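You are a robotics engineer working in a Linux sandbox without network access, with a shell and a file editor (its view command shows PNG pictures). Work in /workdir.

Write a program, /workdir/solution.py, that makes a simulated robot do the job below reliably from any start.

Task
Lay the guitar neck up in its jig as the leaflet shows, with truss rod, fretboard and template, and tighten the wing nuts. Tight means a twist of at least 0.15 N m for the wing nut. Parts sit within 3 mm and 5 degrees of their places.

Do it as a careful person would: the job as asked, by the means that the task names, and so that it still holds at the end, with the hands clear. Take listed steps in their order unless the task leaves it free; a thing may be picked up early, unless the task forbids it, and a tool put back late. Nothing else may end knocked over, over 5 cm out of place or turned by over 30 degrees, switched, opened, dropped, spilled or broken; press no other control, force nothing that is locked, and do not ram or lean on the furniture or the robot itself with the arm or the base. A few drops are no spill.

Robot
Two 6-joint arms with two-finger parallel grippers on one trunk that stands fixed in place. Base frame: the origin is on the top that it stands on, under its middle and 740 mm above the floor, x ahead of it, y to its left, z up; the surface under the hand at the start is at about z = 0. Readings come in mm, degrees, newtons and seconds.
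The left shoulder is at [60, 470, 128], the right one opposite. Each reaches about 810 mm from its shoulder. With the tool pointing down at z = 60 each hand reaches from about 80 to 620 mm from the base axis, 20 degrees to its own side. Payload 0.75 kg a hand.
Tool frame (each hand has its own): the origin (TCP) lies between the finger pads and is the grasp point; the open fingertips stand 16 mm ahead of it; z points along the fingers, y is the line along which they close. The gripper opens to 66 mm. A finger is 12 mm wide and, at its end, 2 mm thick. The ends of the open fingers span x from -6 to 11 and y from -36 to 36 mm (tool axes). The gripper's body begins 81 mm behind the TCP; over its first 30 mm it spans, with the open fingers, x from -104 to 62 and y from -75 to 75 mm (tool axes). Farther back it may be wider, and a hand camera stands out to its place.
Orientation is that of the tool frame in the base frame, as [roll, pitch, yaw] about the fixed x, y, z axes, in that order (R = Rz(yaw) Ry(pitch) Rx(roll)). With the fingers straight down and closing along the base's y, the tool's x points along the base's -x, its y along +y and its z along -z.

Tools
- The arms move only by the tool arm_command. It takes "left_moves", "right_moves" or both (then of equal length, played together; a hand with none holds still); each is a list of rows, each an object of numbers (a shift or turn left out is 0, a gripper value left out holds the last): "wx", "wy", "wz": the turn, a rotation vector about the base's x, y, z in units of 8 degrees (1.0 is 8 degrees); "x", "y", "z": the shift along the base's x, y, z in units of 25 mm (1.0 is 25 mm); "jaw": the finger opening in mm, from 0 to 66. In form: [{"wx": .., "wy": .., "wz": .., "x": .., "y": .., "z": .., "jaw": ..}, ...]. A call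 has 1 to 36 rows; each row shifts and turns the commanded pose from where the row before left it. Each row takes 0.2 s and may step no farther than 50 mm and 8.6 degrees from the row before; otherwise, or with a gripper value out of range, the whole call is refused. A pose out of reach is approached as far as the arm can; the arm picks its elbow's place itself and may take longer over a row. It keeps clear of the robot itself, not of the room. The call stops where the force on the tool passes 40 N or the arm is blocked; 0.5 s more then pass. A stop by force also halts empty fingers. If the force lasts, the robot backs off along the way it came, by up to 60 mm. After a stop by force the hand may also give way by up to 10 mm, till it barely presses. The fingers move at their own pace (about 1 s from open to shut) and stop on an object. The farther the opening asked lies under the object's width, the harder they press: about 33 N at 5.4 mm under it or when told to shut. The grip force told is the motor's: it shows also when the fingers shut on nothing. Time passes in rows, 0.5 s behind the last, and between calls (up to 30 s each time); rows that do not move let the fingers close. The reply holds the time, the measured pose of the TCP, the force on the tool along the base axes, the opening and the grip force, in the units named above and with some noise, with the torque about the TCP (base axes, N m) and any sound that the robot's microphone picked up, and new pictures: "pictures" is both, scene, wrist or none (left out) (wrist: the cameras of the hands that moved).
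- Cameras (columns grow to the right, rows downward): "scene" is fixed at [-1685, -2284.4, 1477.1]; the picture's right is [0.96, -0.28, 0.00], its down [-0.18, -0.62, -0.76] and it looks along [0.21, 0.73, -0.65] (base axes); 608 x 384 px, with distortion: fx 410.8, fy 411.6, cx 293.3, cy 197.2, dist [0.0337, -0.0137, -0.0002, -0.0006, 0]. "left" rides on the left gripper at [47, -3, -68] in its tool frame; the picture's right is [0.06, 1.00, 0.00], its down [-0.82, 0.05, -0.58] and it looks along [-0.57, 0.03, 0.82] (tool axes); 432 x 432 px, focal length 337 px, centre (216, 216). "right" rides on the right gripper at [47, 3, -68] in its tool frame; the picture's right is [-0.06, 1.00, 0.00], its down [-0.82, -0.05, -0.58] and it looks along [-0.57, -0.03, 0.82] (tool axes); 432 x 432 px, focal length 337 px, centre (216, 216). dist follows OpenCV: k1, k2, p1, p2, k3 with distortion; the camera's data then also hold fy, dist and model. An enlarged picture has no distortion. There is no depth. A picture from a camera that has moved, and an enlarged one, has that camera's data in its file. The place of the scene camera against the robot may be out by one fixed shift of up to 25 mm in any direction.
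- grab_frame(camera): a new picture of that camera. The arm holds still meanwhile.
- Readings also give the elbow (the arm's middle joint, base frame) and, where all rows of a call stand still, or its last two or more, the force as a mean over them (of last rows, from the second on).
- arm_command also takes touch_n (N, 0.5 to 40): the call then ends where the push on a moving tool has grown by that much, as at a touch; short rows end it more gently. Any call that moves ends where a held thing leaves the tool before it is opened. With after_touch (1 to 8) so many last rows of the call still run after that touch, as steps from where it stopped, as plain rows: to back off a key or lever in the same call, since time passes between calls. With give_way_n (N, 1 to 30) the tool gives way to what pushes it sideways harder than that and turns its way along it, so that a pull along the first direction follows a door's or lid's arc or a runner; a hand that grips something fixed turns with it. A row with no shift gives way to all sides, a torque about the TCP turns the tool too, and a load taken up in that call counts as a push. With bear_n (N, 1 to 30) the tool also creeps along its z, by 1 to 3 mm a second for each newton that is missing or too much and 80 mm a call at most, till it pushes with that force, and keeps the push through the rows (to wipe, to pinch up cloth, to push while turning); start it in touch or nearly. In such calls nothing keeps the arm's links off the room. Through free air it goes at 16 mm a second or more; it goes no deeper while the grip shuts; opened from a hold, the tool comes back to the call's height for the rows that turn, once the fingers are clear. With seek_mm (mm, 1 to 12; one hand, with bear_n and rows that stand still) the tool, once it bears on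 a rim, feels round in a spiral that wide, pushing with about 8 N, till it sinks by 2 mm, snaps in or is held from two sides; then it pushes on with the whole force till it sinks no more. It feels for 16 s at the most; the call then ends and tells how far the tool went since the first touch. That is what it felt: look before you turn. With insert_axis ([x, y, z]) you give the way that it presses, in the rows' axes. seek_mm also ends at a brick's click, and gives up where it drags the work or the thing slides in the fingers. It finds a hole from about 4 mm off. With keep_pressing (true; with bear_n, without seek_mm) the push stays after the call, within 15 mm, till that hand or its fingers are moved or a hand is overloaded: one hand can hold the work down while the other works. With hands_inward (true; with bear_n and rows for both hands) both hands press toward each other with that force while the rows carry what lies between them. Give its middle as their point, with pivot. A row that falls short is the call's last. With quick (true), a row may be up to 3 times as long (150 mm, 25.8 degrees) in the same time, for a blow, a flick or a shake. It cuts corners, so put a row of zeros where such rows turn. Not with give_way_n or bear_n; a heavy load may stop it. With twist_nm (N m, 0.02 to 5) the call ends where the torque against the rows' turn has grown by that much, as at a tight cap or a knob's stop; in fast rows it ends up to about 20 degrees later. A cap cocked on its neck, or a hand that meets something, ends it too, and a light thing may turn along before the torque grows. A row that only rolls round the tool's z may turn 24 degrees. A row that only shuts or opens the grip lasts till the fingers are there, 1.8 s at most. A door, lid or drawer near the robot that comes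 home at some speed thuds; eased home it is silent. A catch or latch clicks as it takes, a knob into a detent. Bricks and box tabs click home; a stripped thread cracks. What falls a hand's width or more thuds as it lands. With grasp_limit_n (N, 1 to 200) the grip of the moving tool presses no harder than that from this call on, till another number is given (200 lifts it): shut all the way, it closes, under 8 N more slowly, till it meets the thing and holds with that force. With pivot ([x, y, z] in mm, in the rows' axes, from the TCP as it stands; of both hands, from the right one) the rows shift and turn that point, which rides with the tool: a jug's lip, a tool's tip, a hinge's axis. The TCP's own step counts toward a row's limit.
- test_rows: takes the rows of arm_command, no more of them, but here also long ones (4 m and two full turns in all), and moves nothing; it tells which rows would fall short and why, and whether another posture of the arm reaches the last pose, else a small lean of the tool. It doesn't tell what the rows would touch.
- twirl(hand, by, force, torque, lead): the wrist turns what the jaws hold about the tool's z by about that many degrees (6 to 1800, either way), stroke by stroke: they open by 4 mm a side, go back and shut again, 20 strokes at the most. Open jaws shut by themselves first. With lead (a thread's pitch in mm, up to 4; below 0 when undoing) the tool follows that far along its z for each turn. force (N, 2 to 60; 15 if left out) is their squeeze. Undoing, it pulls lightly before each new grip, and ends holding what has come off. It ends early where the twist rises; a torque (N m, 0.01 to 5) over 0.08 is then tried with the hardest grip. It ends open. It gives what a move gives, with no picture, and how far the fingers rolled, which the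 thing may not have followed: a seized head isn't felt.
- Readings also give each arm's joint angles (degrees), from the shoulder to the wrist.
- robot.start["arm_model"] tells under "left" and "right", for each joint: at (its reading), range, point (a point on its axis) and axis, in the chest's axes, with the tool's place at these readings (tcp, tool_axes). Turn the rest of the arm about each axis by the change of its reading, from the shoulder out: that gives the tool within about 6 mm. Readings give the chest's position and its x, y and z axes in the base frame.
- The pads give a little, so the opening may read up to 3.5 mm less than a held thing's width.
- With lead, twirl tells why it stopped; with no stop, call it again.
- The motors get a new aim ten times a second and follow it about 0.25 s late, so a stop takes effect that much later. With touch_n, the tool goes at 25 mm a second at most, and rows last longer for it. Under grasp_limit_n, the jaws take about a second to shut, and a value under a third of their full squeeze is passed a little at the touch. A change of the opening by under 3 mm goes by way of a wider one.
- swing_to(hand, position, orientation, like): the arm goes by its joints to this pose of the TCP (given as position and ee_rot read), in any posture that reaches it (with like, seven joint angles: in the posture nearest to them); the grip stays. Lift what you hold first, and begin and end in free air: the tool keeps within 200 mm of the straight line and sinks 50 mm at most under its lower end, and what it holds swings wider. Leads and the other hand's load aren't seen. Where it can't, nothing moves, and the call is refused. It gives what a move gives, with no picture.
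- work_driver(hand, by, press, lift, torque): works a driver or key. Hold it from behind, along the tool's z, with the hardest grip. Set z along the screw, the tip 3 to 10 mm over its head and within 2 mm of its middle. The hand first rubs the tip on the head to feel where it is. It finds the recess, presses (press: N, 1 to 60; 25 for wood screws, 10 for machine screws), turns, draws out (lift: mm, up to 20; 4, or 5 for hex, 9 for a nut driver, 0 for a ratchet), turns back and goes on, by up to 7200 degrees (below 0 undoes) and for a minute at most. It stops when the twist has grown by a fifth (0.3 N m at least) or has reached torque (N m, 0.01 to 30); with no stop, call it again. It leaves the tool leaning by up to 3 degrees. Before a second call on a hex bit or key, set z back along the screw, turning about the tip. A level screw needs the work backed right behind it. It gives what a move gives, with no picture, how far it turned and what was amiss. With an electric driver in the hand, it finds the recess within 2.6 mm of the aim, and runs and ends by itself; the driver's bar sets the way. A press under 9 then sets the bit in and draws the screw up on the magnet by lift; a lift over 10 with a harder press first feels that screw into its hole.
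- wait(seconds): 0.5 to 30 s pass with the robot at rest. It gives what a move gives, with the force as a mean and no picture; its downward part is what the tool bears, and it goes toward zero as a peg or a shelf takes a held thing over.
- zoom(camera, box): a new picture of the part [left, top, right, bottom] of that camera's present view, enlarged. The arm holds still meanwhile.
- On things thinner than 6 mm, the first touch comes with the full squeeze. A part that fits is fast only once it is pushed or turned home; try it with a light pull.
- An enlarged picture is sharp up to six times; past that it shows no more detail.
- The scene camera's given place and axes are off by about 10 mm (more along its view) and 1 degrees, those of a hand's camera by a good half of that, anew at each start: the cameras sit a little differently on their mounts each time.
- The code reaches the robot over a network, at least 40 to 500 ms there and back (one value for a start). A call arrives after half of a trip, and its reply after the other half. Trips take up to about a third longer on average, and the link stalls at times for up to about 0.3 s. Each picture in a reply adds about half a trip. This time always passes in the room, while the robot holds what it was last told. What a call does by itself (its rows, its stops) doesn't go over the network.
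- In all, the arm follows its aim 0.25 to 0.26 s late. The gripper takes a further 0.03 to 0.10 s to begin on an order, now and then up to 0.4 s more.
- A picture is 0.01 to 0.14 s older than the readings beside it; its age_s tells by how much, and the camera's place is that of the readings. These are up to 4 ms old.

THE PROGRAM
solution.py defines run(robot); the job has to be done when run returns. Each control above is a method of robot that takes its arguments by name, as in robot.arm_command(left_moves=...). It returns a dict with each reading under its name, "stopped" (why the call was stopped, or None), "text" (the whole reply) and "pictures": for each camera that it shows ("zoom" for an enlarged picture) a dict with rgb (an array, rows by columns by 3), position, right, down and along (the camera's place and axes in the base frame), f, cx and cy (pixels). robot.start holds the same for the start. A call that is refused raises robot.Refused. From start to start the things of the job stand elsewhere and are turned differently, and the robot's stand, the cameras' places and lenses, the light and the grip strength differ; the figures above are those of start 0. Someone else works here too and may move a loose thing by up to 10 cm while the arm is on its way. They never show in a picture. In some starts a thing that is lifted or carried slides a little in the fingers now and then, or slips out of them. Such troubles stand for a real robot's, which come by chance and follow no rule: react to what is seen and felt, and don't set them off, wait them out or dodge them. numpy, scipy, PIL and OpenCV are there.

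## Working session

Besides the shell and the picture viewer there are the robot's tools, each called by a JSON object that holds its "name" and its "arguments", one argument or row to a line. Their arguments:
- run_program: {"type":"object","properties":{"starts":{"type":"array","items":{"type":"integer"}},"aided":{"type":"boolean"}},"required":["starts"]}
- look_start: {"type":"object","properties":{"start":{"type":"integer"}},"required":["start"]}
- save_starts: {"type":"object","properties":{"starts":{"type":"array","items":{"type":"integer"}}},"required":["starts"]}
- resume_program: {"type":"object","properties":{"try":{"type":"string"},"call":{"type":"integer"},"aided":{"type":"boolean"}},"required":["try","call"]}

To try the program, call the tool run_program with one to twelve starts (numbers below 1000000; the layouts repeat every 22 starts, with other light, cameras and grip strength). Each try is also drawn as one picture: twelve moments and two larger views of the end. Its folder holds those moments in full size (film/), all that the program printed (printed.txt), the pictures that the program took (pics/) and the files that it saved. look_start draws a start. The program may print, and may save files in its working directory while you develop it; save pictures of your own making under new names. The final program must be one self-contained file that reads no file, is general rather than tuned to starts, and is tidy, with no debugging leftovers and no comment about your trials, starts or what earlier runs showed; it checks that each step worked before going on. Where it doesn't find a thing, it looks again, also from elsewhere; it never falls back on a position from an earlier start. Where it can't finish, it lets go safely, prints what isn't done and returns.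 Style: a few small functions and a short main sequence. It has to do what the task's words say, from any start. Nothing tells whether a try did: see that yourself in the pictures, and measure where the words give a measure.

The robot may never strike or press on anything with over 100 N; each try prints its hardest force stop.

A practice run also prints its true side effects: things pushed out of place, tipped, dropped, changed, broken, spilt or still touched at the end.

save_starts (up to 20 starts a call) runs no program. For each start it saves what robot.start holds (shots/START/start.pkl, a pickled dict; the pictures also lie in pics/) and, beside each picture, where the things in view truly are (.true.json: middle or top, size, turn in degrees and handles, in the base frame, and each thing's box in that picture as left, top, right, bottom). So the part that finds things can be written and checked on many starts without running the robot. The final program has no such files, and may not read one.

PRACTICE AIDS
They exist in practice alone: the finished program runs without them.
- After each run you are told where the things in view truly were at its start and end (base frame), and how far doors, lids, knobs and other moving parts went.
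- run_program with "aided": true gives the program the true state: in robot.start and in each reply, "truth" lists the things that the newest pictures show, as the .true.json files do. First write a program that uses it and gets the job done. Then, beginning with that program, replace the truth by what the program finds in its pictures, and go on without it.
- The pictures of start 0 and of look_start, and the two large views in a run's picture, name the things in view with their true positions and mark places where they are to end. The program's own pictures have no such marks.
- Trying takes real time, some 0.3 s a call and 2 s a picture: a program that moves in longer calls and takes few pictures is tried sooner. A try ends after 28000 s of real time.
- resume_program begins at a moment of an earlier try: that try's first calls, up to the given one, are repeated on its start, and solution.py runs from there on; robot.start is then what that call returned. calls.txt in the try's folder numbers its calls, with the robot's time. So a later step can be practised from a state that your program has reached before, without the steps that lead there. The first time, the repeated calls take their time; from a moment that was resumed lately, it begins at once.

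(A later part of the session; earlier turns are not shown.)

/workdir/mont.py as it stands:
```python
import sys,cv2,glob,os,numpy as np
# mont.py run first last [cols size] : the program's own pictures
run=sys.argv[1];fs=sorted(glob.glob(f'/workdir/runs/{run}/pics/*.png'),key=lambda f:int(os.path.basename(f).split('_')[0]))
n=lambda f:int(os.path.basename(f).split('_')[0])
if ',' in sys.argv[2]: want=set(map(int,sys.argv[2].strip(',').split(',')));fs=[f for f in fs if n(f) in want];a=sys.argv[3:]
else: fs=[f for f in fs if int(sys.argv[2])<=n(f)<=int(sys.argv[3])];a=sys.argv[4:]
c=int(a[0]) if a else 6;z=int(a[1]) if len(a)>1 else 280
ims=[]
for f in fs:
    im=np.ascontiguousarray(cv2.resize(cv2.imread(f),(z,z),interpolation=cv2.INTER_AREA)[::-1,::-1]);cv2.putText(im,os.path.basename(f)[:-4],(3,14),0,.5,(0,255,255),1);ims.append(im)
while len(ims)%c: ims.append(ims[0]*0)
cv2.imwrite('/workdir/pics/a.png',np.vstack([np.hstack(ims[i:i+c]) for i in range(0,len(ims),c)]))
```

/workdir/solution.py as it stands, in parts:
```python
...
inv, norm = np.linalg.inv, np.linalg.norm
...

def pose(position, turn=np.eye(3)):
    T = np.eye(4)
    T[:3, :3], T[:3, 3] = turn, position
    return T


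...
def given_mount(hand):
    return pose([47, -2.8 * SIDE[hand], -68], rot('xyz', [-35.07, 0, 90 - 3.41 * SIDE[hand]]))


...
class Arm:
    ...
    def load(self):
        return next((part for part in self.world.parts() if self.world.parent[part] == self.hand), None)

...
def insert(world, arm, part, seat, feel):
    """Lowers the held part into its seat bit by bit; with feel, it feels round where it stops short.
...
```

{"name": "run_program", "arguments": {
  "starts": [124,117,126,127,128,129,130,131,132,133,134,135]
}}

```text
start 124: the program ran to its end; ended at 164 s after 98 calls; force stops 0; side effects: none; picture: runs/040_start124/film.png
truly, at the start (base frame, mm): routed neck blank middle [182.0, 24.0, 13.0], turned 103.0 degrees; truss rod middle [458.0, 227.0, 17.0], turned -88.0 degrees; drilled fretboard middle [521.0, 229.0, 15.0], turned -88.0 degrees; peghead template middle [494.0, -303.0, 15.0], turned -94.0 degrees; clamp bar middle [514.0, -67.0, 8.0], turned -78.0 degrees; clamp bar middle [589.0, -221.0, 8.0], turned 168.0 degrees; fretboard rest middle [496.0, 228.0, 6.0], turned -88.0 degrees; pin block middle [323.0, -357.0, 9.0], turned -101.0 degrees; leaflet middle [692.0, 70.0, 133.0], turned -90.0 degrees
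truly, at the end (base frame, mm): routed neck blank middle [264.0, 275.0, 50.0], turned -159.0 degrees; truss rod middle [458.0, 227.0, 17.0], turned -88.0 degrees; locating pin middle [302.0, -353.0, 22.0], turned 79.0 degrees; locating pin middle [345.0, -361.0, 22.0], turned 79.0 degrees; drilled fretboard middle [521.0, 229.0, 15.0], turned -88.0 degrees; peghead template middle [494.0, -303.0, 15.0], turned -94.0 degrees; clamp bar middle [589.0, -221.0, 8.0], turned 168.0 degrees; wing nut middle [448.0, 522.0, 9.0], turned -162.0 degrees; wing nut middle [324.0, 498.0, 9.0], turned 75.0 degrees; pin block middle [323.0, -357.0, 9.0], turned -101.0 degrees; upper cross brace middle [368.0, 605.0, 8.0], turned 0.0 degrees; template rest middle [495.0, -302.0, 6.0], turned -94.0 degrees; lower cross brace middle [368.0, 655.0, 8.0], turned 0.0 degrees; fretboard rest middle [496.0, 228.0, 6.0], turned -88.0 degrees; straight brace middle [518.0, 620.0, 8.0], turned -90.0 degrees
Stopped: neck is lost. Not done: neck, truss rod, pins, fretboard, template, clamp bars, wing nuts.

start 117: the program ran to its end; ended at 1225 s after 744 calls; force stops 0; side effects: none; picture: runs/040_start117/film.png
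truly, at the start (base frame, mm): routed neck blank middle [215.0, 145.0, 13.0], turned -93.0 degrees; truss rod middle [468.0, 236.0, 17.0], turned -88.0 degrees; drilled fretboard middle [531.0, 238.0, 15.0], turned -88.0 degrees; peghead template middle [560.0, -280.0, 15.0], turned -69.0 degrees; clamp bar middle [517.0, -70.0, 8.0], turned -87.0 degrees; clamp bar middle [510.0, -116.0, 8.0], turned -89.0 degrees; pin block middle [233.0, -302.0, 9.0], turned -115.0 degrees; fretboard rest middle [506.0, 237.0, 6.0], turned -88.0 degrees; leaflet middle [691.0, 51.0, 133.0], turned -91.0 degrees
truly, at the end (base frame, mm): routed neck blank middle [368.0, 63.0, 31.0], turned -90.0 degrees; locating pin middle [355.0, -20.0, 43.0], turned -75.0 degrees; drilled fretboard middle [367.0, 155.0, 43.0], turned -90.0 degrees; peghead template middle [368.0, -167.0, 37.0], turned -90.0 degrees; clamp bar middle [368.0, 269.0, 54.0], turned 90.0 degrees; clamp bar middle [369.0, 69.0, 54.0], turned -90.0 degrees; wing nut middle [322.0, 70.0, 71.0], turned 135.0 degrees; wing nut middle [414.0, 70.0, 71.0], turned 90.0 degrees; pin block middle [236.0, -299.0, 9.0], turned -115.0 degrees; upper cross brace middle [368.0, 605.0, 8.0], turned 0.0 degrees; lower cross brace middle [368.0, 655.0, 8.0], turned 0.0 degrees; fretboard rest middle [506.0, 237.0, 6.0], turned -88.0 degrees; string pack middle [318.0, -710.0, 9.0], turned -93.0 degrees; template rest middle [561.0, -279.0, 6.0], turned -69.0 degrees; straight brace middle [518.0, 620.0, 8.0], turned -90.0 degrees

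start 126: the program ran to its end; ended at 1318 s after 781 calls; force stops 0; side effects: none; picture: runs/040_start126/film.png
truly, at the start (base frame, mm): routed neck blank middle [240.0, 54.0, 13.0], turned -90.0 degrees; truss rod middle [462.0, 248.0, 17.0], turned -87.0 degrees; drilled fretboard middle [525.0, 252.0, 15.0], turned -87.0 degrees; peghead template middle [507.0, -262.0, 15.0], turned -77.0 degrees; clamp bar middle [523.0, -94.0, 8.0], turned 154.0 degrees; clamp bar middle [611.0, -248.0, 8.0], turned 175.0 degrees; fretboard rest middle [500.0, 250.0, 6.0], turned -87.0 degrees; pin block middle [372.0, -353.0, 9.0], turned -97.0 degrees; leaflet middle [694.0, 88.0, 133.0], turned -88.0 degrees
truly, at the end (base frame, mm): routed neck blank middle [368.0, 62.0, 31.0], turned -90.0 degrees; locating pin middle [355.0, -21.0, 43.0], turned 135.0 degrees; drilled fretboard middle [368.0, 154.0, 43.0], turned -90.0 degrees; peghead template middle [367.0, -168.0, 37.0], turned -90.0 degrees; clamp bar middle [368.0, 269.0, 54.0], turned -90.0 degrees; clamp bar middle [367.0, 70.0, 54.0], turned 90.0 degrees; wing nut middle [414.0, 70.0, 71.0], turned -78.0 degrees; wing nut middle [322.0, 70.0, 71.0], turned -57.0 degrees; pin block middle [374.0, -353.0, 9.0], turned -97.0 degrees; upper cross brace middle [368.0, 605.0, 8.0], turned 0.0 degrees; lower cross brace middle [368.0, 655.0, 8.0], turned 0.0 degrees; fretboard rest middle [500.0, 250.0, 6.0], turned -87.0 degrees; template rest middle [508.0, -261.0, 6.0], turned -77.0 degrees; string pack middle [318.0, -710.0, 9.0], turned -93.0 degrees

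start 127: the program ran to its end; ended at 1334 s after 817 calls; force stops 0; side effects: none; picture: runs/040_start127/film.png
truly, at the start (base frame, mm): routed neck blank middle [145.0, -12.0, 13.0], turned 89.0 degrees; truss rod middle [465.0, 130.0, 17.0], turned -90.0 degrees; drilled fretboard middle [528.0, 130.0, 15.0], turned -90.0 degrees; peghead template middle [509.0, -342.0, 15.0], turned -111.0 degrees; clamp bar middle [508.0, -157.0, 8.0], turned -95.0 degrees; clamp bar middle [260.0, -146.0, 8.0], turned 178.0 degrees; wing nut middle [608.0, 231.0, 9.0], turned 64.0 degrees; fretboard rest middle [503.0, 130.0, 6.0], turned -90.0 degrees; pin block middle [335.0, -457.0, 9.0], turned -113.0 degrees; leaflet middle [692.0, -30.0, 133.0], turned -90.0 degrees
truly, at the end (base frame, mm): routed neck blank middle [368.0, -38.0, 31.0], turned -90.0 degrees; drilled fretboard middle [368.0, 55.0, 43.0], turned -90.0 degrees; peghead template middle [368.0, -268.0, 37.0], turned -90.0 degrees; clamp bar middle [369.0, -29.0, 54.0], turned -90.0 degrees; clamp bar middle [368.0, 170.0, 54.0], turned -91.0 degrees; wing nut middle [414.0, 170.0, 71.0], turned -94.0 degrees; wing nut middle [322.0, -30.0, 71.0], turned -87.0 degrees; wing nut middle [414.0, -30.0, 71.0], turned 0.0 degrees; pin block middle [337.0, -457.0, 9.0], turned -113.0 degrees; upper cross brace middle [368.0, 505.0, 8.0], turned 0.0 degrees; lower cross brace middle [368.0, 555.0, 8.0], turned 0.0 degrees; template rest middle [509.0, -341.0, 6.0], turned -111.0 degrees; fretboard rest middle [503.0, 130.0, 6.0], turned -90.0 degrees

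start 128: the program ran to its end; ended at 1409 s after 730 calls; force stops 0; side effects: none; picture: runs/040_start128/film.png
truly, at the start (base frame, mm): routed neck blank middle [136.0, 34.0, 13.0], turned 86.0 degrees; truss rod middle [475.0, 140.0, 17.0], turned -91.0 degrees; drilled fretboard middle [538.0, 138.0, 15.0], turned -91.0 degrees; peghead template middle [546.0, -384.0, 15.0], turned -56.0 degrees; clamp bar middle [257.0, -12.0, 8.0], turned 150.0 degrees; clamp bar middle [515.0, -245.0, 8.0], turned -95.0 degrees; fretboard rest middle [513.0, 139.0, 6.0], turned -91.0 degrees; pin block middle [383.0, -442.0, 9.0], turned -100.0 degrees; leaflet middle [692.0, -30.0, 133.0], turned -90.0 degrees
truly, at the end (base frame, mm): routed neck blank middle [368.0, -37.0, 31.0], turned -90.0 degrees; drilled fretboard middle [367.0, 56.0, 43.0], turned -90.0 degrees; peghead template middle [366.0, -267.0, 37.0], turned -90.0 degrees; clamp bar middle [367.0, 170.0, 54.0], turned -90.0 degrees; clamp bar middle [367.0, -29.0, 54.0], turned -90.0 degrees; wing nut middle [322.0, -30.0, 71.0], turned -85.0 degrees; wing nut middle [414.0, -30.0, 71.0], turned -159.0 degrees; wing nut middle [414.0, 170.0, 71.0], turned -89.0 degrees; pin block middle [382.0, -441.0, 9.0], turned -99.0 degrees; upper cross brace middle [368.0, 505.0, 8.0], turned 0.0 degrees; lower cross brace middle [368.0, 555.0, 8.0], turned 0.0 degrees; straight brace middle [518.0, 520.0, 8.0], turned -90.0 degrees; template rest middle [546.0, -383.0, 6.0], turned -56.0 degrees; fretboard rest middle [513.0, 139.0, 6.0], turned -91.0 degrees

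start 129: the program ran to its end; ended at 1588 s after 915 calls; force stops 0; side effects: none; picture: runs/040_start129/film.png
truly, at the start (base frame, mm): routed neck blank middle [155.0, -63.0, 13.0], turned -88.0 degrees; truss rod middle [425.0, 134.0, 17.0], turned -92.0 degrees; drilled fretboard middle [488.0, 132.0, 15.0], turned -92.0 degrees; peghead template middle [505.0, -382.0, 15.0], turned -83.0 degrees; clamp bar middle [464.0, -148.0, 8.0], turned -81.0 degrees; clamp bar middle [466.0, -227.0, 8.0], turned -96.0 degrees; pin block middle [295.0, -461.0, 9.0], turned -99.0 degrees; fretboard rest middle [463.0, 132.0, 6.0], turned -92.0 degrees; leaflet middle [642.0, -23.0, 133.0], turned -90.0 degrees
truly, at the end (base frame, mm): routed neck blank middle [318.0, -37.0, 31.0], turned -90.0 degrees; drilled fretboard middle [318.0, 56.0, 43.0], turned -90.0 degrees; peghead template middle [318.0, -267.0, 37.0], turned -90.0 degrees; clamp bar middle [317.0, 171.0, 54.0], turned 90.0 degrees; clamp bar middle [318.0, -29.0, 54.0], turned -90.0 degrees; wing nut middle [272.0, 170.0, 71.0], turned -90.0 degrees; wing nut middle [272.0, -30.0, 71.0], turned -79.0 degrees; pin block middle [293.0, -461.0, 9.0], turned -100.0 degrees; upper cross brace middle [318.0, 505.0, 8.0], turned 0.0 degrees; template rest middle [505.0, -381.0, 6.0], turned -83.0 degrees; fretboard rest middle [463.0, 132.0, 6.0], turned -92.0 degrees

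start 130: the program ran to its end; ended at 1523 s after 811 calls; force stops 0; side effects: none; picture: runs/040_start130/film.png
truly, at the start (base frame, mm): routed neck blank middle [182.0, -113.0, 13.0], turned -92.0 degrees; truss rod middle [418.0, 87.0, 17.0], turned -90.0 degrees; drilled fretboard middle [481.0, 87.0, 15.0], turned -90.0 degrees; peghead template middle [481.0, -426.0, 15.0], turned -74.0 degrees; clamp bar middle [476.0, -187.0, 8.0], turned -89.0 degrees; clamp bar middle [465.0, -262.0, 8.0], turned -82.0 degrees; straight brace middle [468.0, 470.0, 8.0], turned -90.0 degrees; upper cross brace middle [318.0, 455.0, 8.0], turned 0.0 degrees; lower cross brace middle [318.0, 505.0, 8.0], turned 0.0 degrees; pin block middle [326.0, -471.0, 9.0], turned -85.0 degrees; template rest middle [481.0, -424.0, 6.0], turned -74.0 degrees; leaflet middle [641.0, 720.0, 133.0], turned -90.0 degrees; leaflet middle [646.0, -95.0, 133.0], turned -90.0 degrees
truly, at the end (base frame, mm): routed neck blank middle [318.0, -87.0, 31.0], turned -90.0 degrees; drilled fretboard middle [317.0, 6.0, 43.0], turned -90.0 degrees; peghead template middle [316.0, -317.0, 37.0], turned -90.0 degrees; clamp bar middle [319.0, 121.0, 54.0], turned -90.0 degrees; clamp bar middle [319.0, -80.0, 54.0], turned -90.0 degrees; wing nut middle [272.0, -80.0, 71.0], turned -135.0 degrees; wing nut middle [364.0, -80.0, 71.0], turned 44.0 degrees; upper cross brace middle [318.0, 455.0, 8.0], turned 0.0 degrees; pin block middle [330.0, -471.0, 9.0], turned -85.0 degrees; lower cross brace middle [318.0, 505.0, 8.0], turned 0.0 degrees; template rest middle [481.0, -424.0, 6.0], turned -74.0 degrees; fretboard rest middle [456.0, 87.0, 6.0], turned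 -90.0 degrees

start 131: the program ran to its end; ended at 1317 s after 726 calls; force stops 0; side effects: none; picture: runs/040_start131/film.png
truly, at the start (base frame, mm): routed neck blank middle [239.0, -71.0, 13.0], turned -90.0 degrees; truss rod middle [460.0, 58.0, 17.0], turned -92.0 degrees; drilled fretboard middle [523.0, 56.0, 15.0], turned -92.0 degrees; peghead template middle [542.0, -386.0, 15.0], turned -98.0 degrees; clamp bar middle [513.0, -205.0, 8.0], turned -90.0 degrees; clamp bar middle [513.0, -265.0, 8.0], turned -90.0 degrees; wing nut middle [368.0, 294.0, 9.0], turned 1.0 degrees; pin block middle [324.0, -495.0, 9.0], turned -118.0 degrees; fretboard rest middle [498.0, 57.0, 6.0], turned -92.0 degrees; template rest middle [543.0, -385.0, 6.0], turned -98.0 degrees; leaflet middle [684.0, -66.0, 133.0], turned -90.0 degrees
truly, at the end (base frame, mm): routed neck blank middle [368.0, -87.0, 31.0], turned -90.0 degrees; drilled fretboard middle [368.0, 5.0, 43.0], turned -90.0 degrees; peghead template middle [368.0, -317.0, 37.0], turned -90.0 degrees; clamp bar middle [368.0, 119.0, 54.0], turned 90.0 degrees; clamp bar middle [367.0, -79.0, 54.0], turned -90.0 degrees; wing nut middle [322.0, -80.0, 71.0], turned 1.0 degrees; wing nut middle [322.0, 120.0, 71.0], turned 98.0 degrees; upper cross brace middle [368.0, 455.0, 8.0], turned 0.0 degrees; pin block middle [325.0, -495.0, 9.0], turned -119.0 degrees; template rest middle [543.0, -385.0, 6.0], turned -98.0 degrees

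start 132: the program ran to its end; ended at 1185 s after 730 calls; force stops 0; side effects: none; picture: runs/040_start132/film.png
truly, at the start (base frame, mm): routed neck blank middle [237.0, 136.0, 13.0], turned -89.0 degrees; truss rod middle [473.0, 351.0, 17.0], turned -90.0 degrees; locating pin middle [358.0, -274.0, 22.0], turned 111.0 degrees; locating pin middle [399.0, -258.0, 22.0], turned 111.0 degrees; drilled fretboard middle [536.0, 351.0, 15.0], turned -90.0 degrees; peghead template middle [486.0, -149.0, 15.0], turned -90.0 degrees; clamp bar middle [626.0, -204.0, 8.0], turned 58.0 degrees; clamp bar middle [515.0, 47.0, 8.0], turned -86.0 degrees; template rest middle [487.0, -148.0, 6.0], turned -90.0 degrees; pin block middle [378.0, -266.0, 9.0], turned -69.0 degrees; fretboard rest middle [511.0, 351.0, 6.0], turned -90.0 degrees; leaflet middle [695.0, 136.0, 133.0], turned -91.0 degrees
truly, at the end (base frame, mm): routed neck blank middle [368.0, 163.0, 31.0], turned -90.0 degrees; drilled fretboard middle [369.0, 256.0, 43.0], turned -90.0 degrees; peghead template middle [368.0, -67.0, 37.0], turned -90.0 degrees; clamp bar middle [367.0, 169.0, 54.0], turned -90.0 degrees; clamp bar middle [368.0, 370.0, 54.0], turned -90.0 degrees; wing nut middle [322.0, 370.0, 71.0], turned 125.0 degrees; wing nut middle [322.0, 170.0, 71.0], turned 151.0 degrees; pin block middle [378.0, -266.0, 9.0], turned -69.0 degrees; string pack middle [318.0, -610.0, 9.0], turned -93.0 degrees; fretboard rest middle [511.0, 351.0, 6.0], turned -90.0 degrees; upper cross brace middle [368.0, 705.0, 8.0], turned 0.0 degrees; template rest middle [487.0, -148.0, 6.0], turned -90.0 degrees; leaflet middle [507.0, -720.0, 133.0], turned -90.0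 degrees

start 133: the program ran to its end; ended at 1363 s after 719 calls; force stops 0; side effects: none; picture: runs/040_start133/film.png
truly, at the start (base frame, mm): routed neck blank middle [225.0, 77.0, 13.0], turned -92.0 degrees; truss rod middle [475.0, 302.0, 17.0], turned -92.0 degrees; locating pin middle [373.0, -303.0, 22.0], turned 83.0 degrees; drilled fretboard middle [538.0, 299.0, 15.0], turned -92.0 degrees; peghead template middle [497.0, -190.0, 15.0], turned -89.0 degrees; clamp bar middle [506.0, -12.0, 8.0], turned -96.0 degrees; clamp bar middle [513.0, -65.0, 8.0], turned -90.0 degrees; fretboard rest middle [513.0, 300.0, 6.0], turned -92.0 degrees; template rest middle [498.0, -189.0, 6.0], turned -89.0 degrees; pin block middle [395.0, -306.0, 9.0], turned -97.0 degrees; leaflet middle [696.0, 141.0, 133.0], turned -91.0 degrees
truly, at the end (base frame, mm): routed neck blank middle [367.0, 113.0, 31.0], turned -90.0 degrees; locating pin middle [353.0, 31.0, 43.0], turned -150.0 degrees; drilled fretboard middle [367.0, 207.0, 43.0], turned -90.0 degrees; peghead template middle [367.0, -118.0, 37.0], turned -90.0 degrees; clamp bar middle [367.0, 321.0, 54.0], turned -90.0 degrees; clamp bar middle [368.0, 120.0, 54.0], turned -90.0 degrees; wing nut middle [322.0, 320.0, 71.0], turned -74.0 degrees; wing nut middle [322.0, 120.0, 71.0], turned -19.0 degrees; wing nut middle [414.0, 120.0, 71.0], turned 97.0 degrees; pin block middle [397.0, -305.0, 9.0], turned -98.0 degrees; fretboard rest middle [513.0, 300.0, 6.0], turned -92.0 degrees; string pack middle [318.0, -660.0, 9.0], turned -93.0 degrees; upper cross brace middle [368.0, 655.0, 8.0], turned 0.0 degrees; template rest middle [498.0, -189.0, 6.0], turned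 -89.0 degrees; lower cross brace middle [368.0, 705.0, 8.0], turned 0.0 degrees

start 134: the program ran to its end; ended at 1467 s after 786 calls; force stops 0; side effects: none; picture: runs/040_start134/film.png
truly, at the start (base frame, mm): routed neck blank middle [227.0, -76.0, 13.0], turned -87.0 degrees; truss rod middle [459.0, 142.0, 17.0], turned -90.0 degrees; drilled fretboard middle [522.0, 142.0, 15.0], turned -90.0 degrees; peghead template middle [495.0, -343.0, 15.0], turned -87.0 degrees; clamp bar middle [514.0, -152.0, 8.0], turned -87.0 degrees; clamp bar middle [553.0, -213.0, 8.0], turned 101.0 degrees; wing nut middle [196.0, 405.0, 9.0], turned 90.0 degrees; wing nut middle [348.0, 354.0, 9.0], turned -150.0 degrees; wing nut middle [248.0, 339.0, 9.0], turned -101.0 degrees; fretboard rest middle [497.0, 142.0, 6.0], turned -90.0 degrees; pin block middle [365.0, -433.0, 9.0], turned -89.0 degrees; leaflet middle [698.0, 72.0, 133.0], turned -89.0 degrees; upper cross brace middle [368.0, 505.0, 8.0], turned 0.0 degrees
truly, at the end (base frame, mm): routed neck blank middle [368.0, -37.0, 31.0], turned -90.0 degrees; drilled fretboard middle [368.0, 55.0, 43.0], turned -90.0 degrees; peghead template middle [367.0, -267.0, 37.0], turned -90.0 degrees; clamp bar middle [367.0, 170.0, 54.0], turned 89.0 degrees; clamp bar middle [368.0, -29.0, 54.0], turned 90.0 degrees; wing nut middle [414.0, -30.0, 71.0], turned -103.0 degrees; wing nut middle [322.0, -30.0, 71.0], turned -110.0 degrees; pin block middle [368.0, -433.0, 9.0], turned -90.0 degrees; upper cross brace middle [368.0, 505.0, 8.0], turned 0.0 degrees; lower cross brace middle [368.0, 555.0, 8.0], turned 0.0 degrees; template rest middle [496.0, -342.0, 6.0],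 turned -87.0 degrees; straight brace middle [518.0, 520.0, 8.0], turned -90.0 degrees; fretboard rest middle [497.0, 142.0, 6.0], turned -90.0 degrees

start 135: the program ran to its end; ended at 1368 s after 772 calls; force stops 0; side effects: none; picture: runs/040_start135/film.png
truly, at the start (base frame, mm): routed neck blank middle [174.0, -31.0, 13.0], turned -95.0 degrees; truss rod middle [474.0, 229.0, 17.0], turned -93.0 degrees; drilled fretboard middle [537.0, 226.0, 15.0], turned -93.0 degrees; peghead template middle [554.0, -281.0, 15.0], turned -76.0 degrees; clamp bar middle [510.0, -55.0, 8.0], turned -93.0 degrees; clamp bar middle [514.0, -125.0, 8.0], turned 78.0 degrees; pin block middle [320.0, -359.0, 9.0], turned -87.0 degrees; fretboard rest middle [512.0, 227.0, 6.0], turned -93.0 degrees; template rest middle [555.0, -280.0, 6.0], turned -76.0 degrees; leaflet middle [692.0, 71.0, 133.0], turned -90.0 degrees
truly, at the end (base frame, mm): routed neck blank middle [368.0, 62.0, 31.0], turned -90.0 degrees; drilled fretboard middle [367.0, 155.0, 43.0], turned -90.0 degrees; peghead template middle [366.0, -168.0, 37.0], turned -90.0 degrees; clamp bar middle [367.0, 269.0, 54.0], turned -90.0 degrees; clamp bar middle [367.0, 70.0, 54.0], turned 90.0 degrees; wing nut middle [322.0, 70.0, 71.0], turned 110.0 degrees; wing nut middle [414.0, 270.0, 71.0], turned -95.0 degrees; pin block middle [320.0, -359.0, 9.0], turned -87.0 degrees; upper cross brace middle [368.0, 605.0, 8.0], turned 0.0 degrees; lower cross brace middle [368.0, 655.0, 8.0], turned 0.0 degrees; fretboard rest middle [512.0, 227.0, 6.0], turned -93.0 degrees; template rest middle [555.0, -280.0, 6.0], turned -76.0 degrees; string pack middle [318.0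, -710.0, 9.0], turned -93.0 degrees
```

```bash
cd /workdir; cp solution.py final_candidate_040.py; cp -r src src_bak_040; cmp solution.py runs/040_start135/solution.py && echo same; ls runs/040_start126 runs/040_start126/film; ls runs/040_start124/pics | grep png | sort -n | tr '\n' ' '; sed -n 28,60p runs/040_start124/calls.txt | awk '{printf "%s %s %s; ", $1,$2,substr($4,1,4)}'; for s in 126 127 128 129 130 131 132 133 134 135; do echo; echo $s $(cat runs/040_start$s/printed.txt) $(ls runs/040_start$s/pics | grep png | sort -n | tail -4); done
```

```text
same
runs/040_start126:
calls.txt
film
film.png
pics
printed.txt
solution.py

runs/040_start126/film:
00_0s.png
01_51s.png
02_89s.png
03_142s.png
04_218s.png
05_301s.png
06_464s.png
07_606s.png
08_751s.png
09_929s.png
10_1088s.png
11_1318s.png
000_left.png 000_right.png 000_scene.png 002_left.png 004_left.png 007_left.png 009_left.png 012_left.png 015_right.png 018_right.png 020_right.png 023_right.png 025_right.png 030_zoom.png 032_zoom.png 034_zoom.png 037_zoom.png 039_left.png 041_left.png 050_left.png 062_left.png 064_left.png 066_left.png 069_left.png 071_left.png 074_left.png 076_left.png 078_left.png 082_right.png 084_right.png 087_right.png 089_right.png 091_right.png 096_left.png 098_left.png 100_left.png 103_left.png 105_left.png 108_right.png 111_right.png 113_right.png 115_right.png 118_right.png 28 45.3 zoom; 29 47.3 swin; 30 47.4 zoom; 31 50.1 swin; 32 50.2 grab; 33 52.0 arm_; 34 52.1 grab; 35 54.3 arm_; 36 55.9 arm_; 37 57.5 arm_; 38 59.6 arm_; 39 61.0 arm_; 40 63.0 arm_; 41 63.1 grab; 42 69.5 arm_; 43 72.3 arm_; 44 73.3 arm_; 45 75.4 arm_; 46 77.2 arm_; 47 79.2 arm_; 48 80.3 arm_; 49 82.1 swin; 50 82.2 grab; 51 83.8 swin; 52 83.8 grab; 53 86.3 swin; 54 86.4 grab; 55 94.1 swin; 56 94.2 grab; 57 96.3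 swin; 58 96.4 grab; 59 99.8 swin; 60 99.8 grab; 
126 815_zoom.png 821_zoom.png 832_zoom.png 840_zoom.png

127 854_zoom.png 863_zoom.png 868_zoom.png 876_zoom.png

128 764_zoom.png 771_zoom.png 780_zoom.png 788_zoom.png

129 953_zoom.png 960_zoom.png 968_zoom.png 976_zoom.png

130 846_zoom.png 852_zoom.png 862_zoom.png 872_zoom.png

131 761_zoom.png 767_zoom.png 775_zoom.png 783_zoom.png

132 765_zoom.png 771_zoom.png 779_zoom.png 787_zoom.png

133 754_zoom.png 760_zoom.png 769_zoom.png 777_zoom.png

134 824_zoom.png 832_zoom.png 837_zoom.png 846_zoom.png

135 806_zoom.png 812_zoom.png 822_zoom.png 830_zoom.png
```

```bash
cd /workdir; python3 mont.py 040_start124 39 75 5 340
```

```text
(no output)
```

View /workdir/pics/a.png

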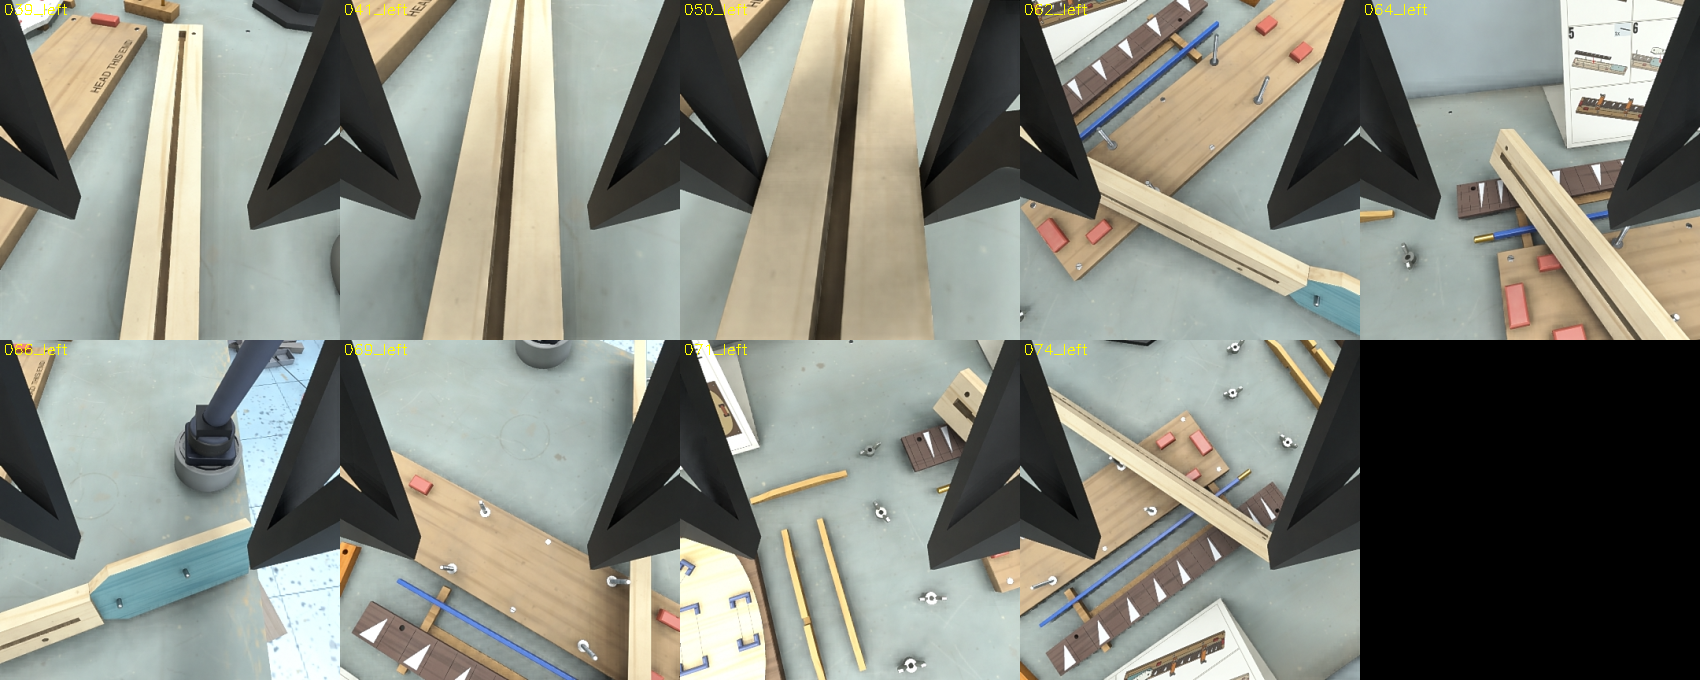

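```bash
cd /workdir; python3 - <<'E'
import cv2,glob,os,json,numpy as np,sys
sys.path.insert(0,'.')
from solution import *
rows=[]
for s in range(126,136):
    fs=sorted(glob.glob(f'runs/040_start{s}/pics/*_zoom.png'),key=lambda f:int(os.path.basename(f).split('_')[0]))[::-1]
    seen=[];ims=[]
    for f in fs:
        d=json.load(open(f[:-3]+'json')); C=pose(d['position'],np.transpose([d['right'],d['down'],d['along']])); p=(C@inv(given_mount('left')))[:3,3]
        if all(norm(p[:2]-q)>45 for q in seen):
            seen.append(p[:2]); im=np.ascontiguousarray(cv2.resize(cv2.imread(f)[50:380,50:380],(220,220),interpolation=cv2.INTER_AREA)[::-1,::-1])
            cv2.putText(im,f'{s} {p[0]:.0f},{p[1]:.0f}',(3,14),0,.5,(0,255,255),1); ims.append(im)
        if len(ims)==4: break
    rows.append(np.hstack(ims))
cv2.imwrite('pics/a.png',np.hstack([np.vstack(rows[:5]),np.vstack(rows[5:])]))
ims=[]
for s in range(126,136):
    im=cv2.imread(f'runs/040_start{s}/film.png'); im=im[600:].copy(); cv2.putText(im,str(s),(645,30),0,.9,(0,255,255),2); ims.append(cv2.resize(im,None,fx=.72,fy=.72,interpolation=cv2.INTER_AREA))
cv2.imwrite('pics/b.png',np.hstack([np.vstack(ims[:5]),np.vstack(ims[5:])]))
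E
```

```text
(no output)
```

View /workdir/pics/a.png

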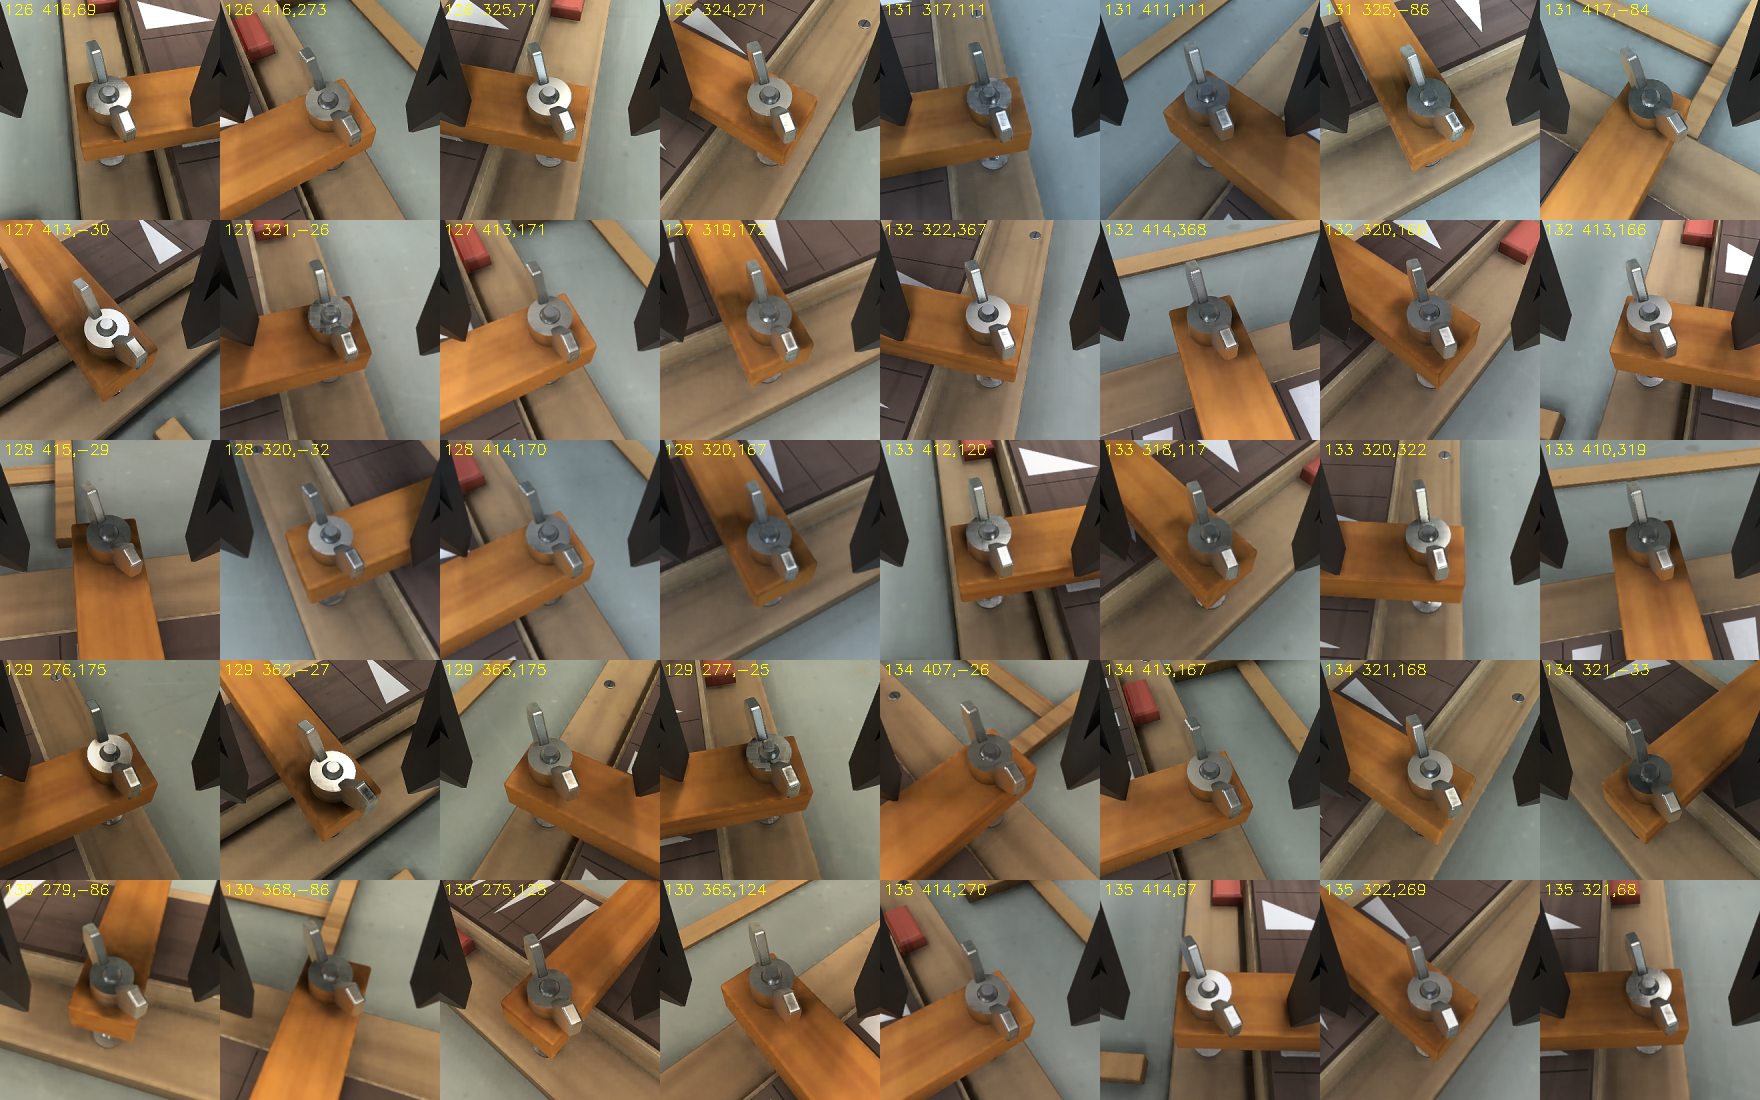

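View /workdir/pics/b.png

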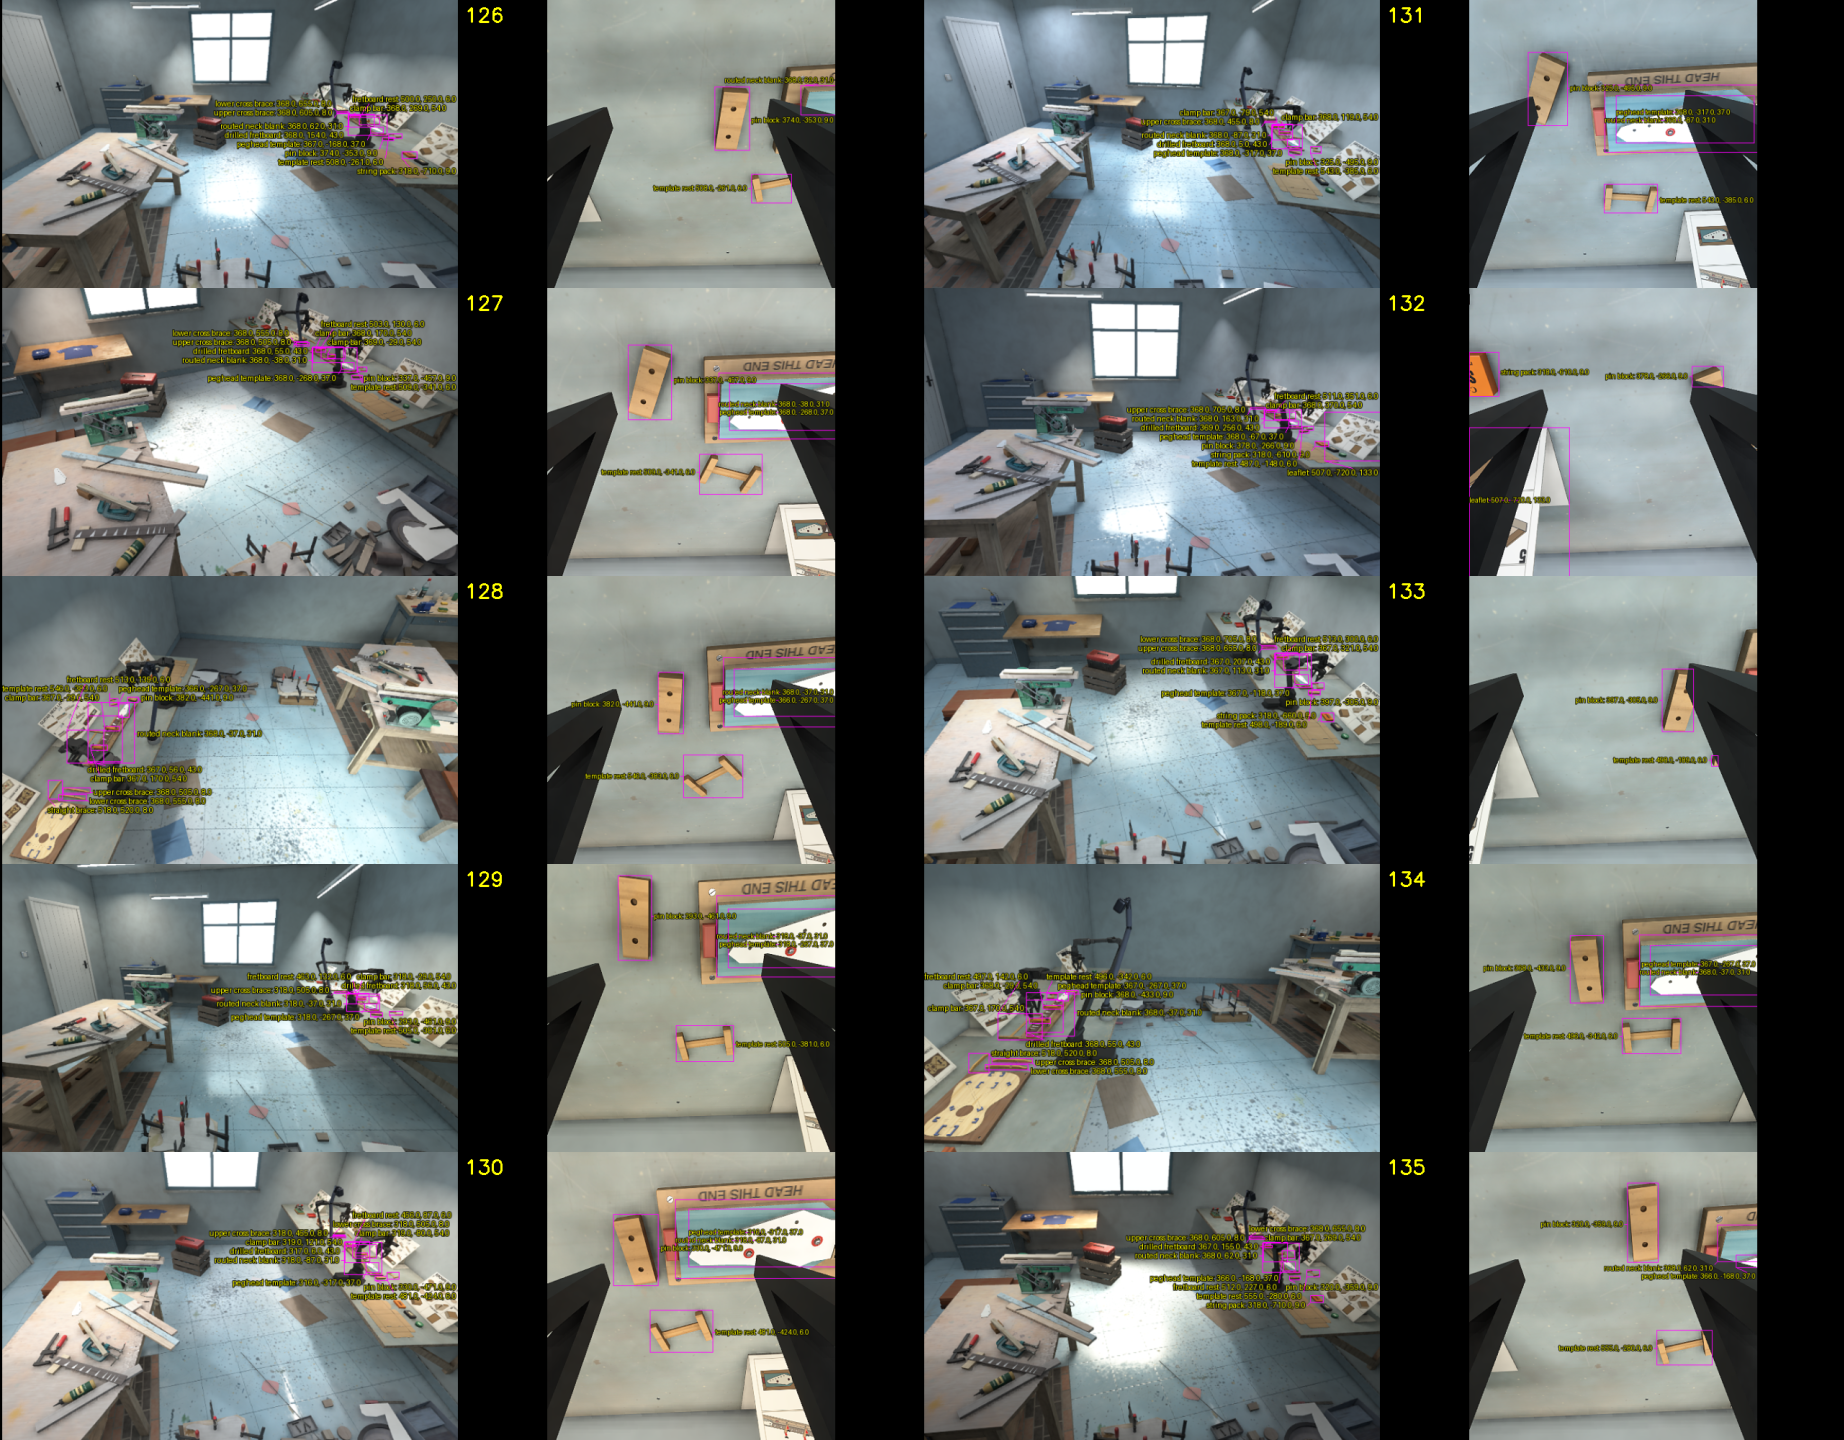

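```bash
cd /workdir; export OMP_NUM_THREADS=1; python3 - <<'E'
import cv2,glob,os,json,re,numpy as np,sys
sys.path.insert(0,'.')
from solution import *
for s in [117]+list(range(126,136)):
    L=[l.split() for l in open(f'runs/040_start{s}/calls.txt')]
    code=''.join(dict(arm_command='a',swing_to='s',grab_frame='g',zoom='z',test_rows='t')[l[3]] for l in L)
    fs=sorted(glob.glob(f'runs/040_start{s}/pics/*.png'),key=lambda f:int(os.path.basename(f).split('_')[0]))[3:]
    shot=[i for i,c in enumerate(code) if c in 'gz']; name={i:os.path.basename(f).split('_')[0] for i,f in zip(shot,fs)}
    print(s,len(shot),len(fs),[(m.start(),name[m.start()+m.group().index('g')],m.group()) for m in re.finditer(r'(?:s+g){3,}',code) if m.start()>30])
E
```

```text
117 140 140 [(125, '153', 'sgsgsg'), (269, '310', 'sgssgsg')]
126 137 137 [(227, '266', 'sgsgsgsg'), (261, '302', 'sgssgsg')]
127 157 157 [(46, '060', 'sgsgssgssg'), (254, '295', 'sgssgsg'), (273, '315', 'sgsgsgsgsg'), (315, '360', 'ssgsgsgssg')]
128 133 133 [(266, '308', 'sgssgsg')]
129 171 171 [(276, '319', 'sgsgsgssgsgssgssg'), (323, '368', 'sgsgsgssgsgssgssg'), (373, '421', 'sgssgsg')]
130 138 138 [(240, '281', 'sgssgsg')]
131 144 144 [(216, '254', 'sgssgsg'), (228, '267', 'sgsgsgsgsg')]
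132 141 141 [(243, '282', 'sgssgsg')]
133 135 135 [(239, '279', 'sgssgsg')]
134 147 147 [(233, '273', 'sgssgsg'), (334, '381', 'sgsgsgsg')]
135 147 147 [(37, '050', 'ssgsgsgsgsgssgsgsgsgsg'), (267, '309', 'sgssgsg')]
```

```bash
cd /workdir; python3 mont.py 040_start126 100 300 8 220
```

```text
(no output)
```

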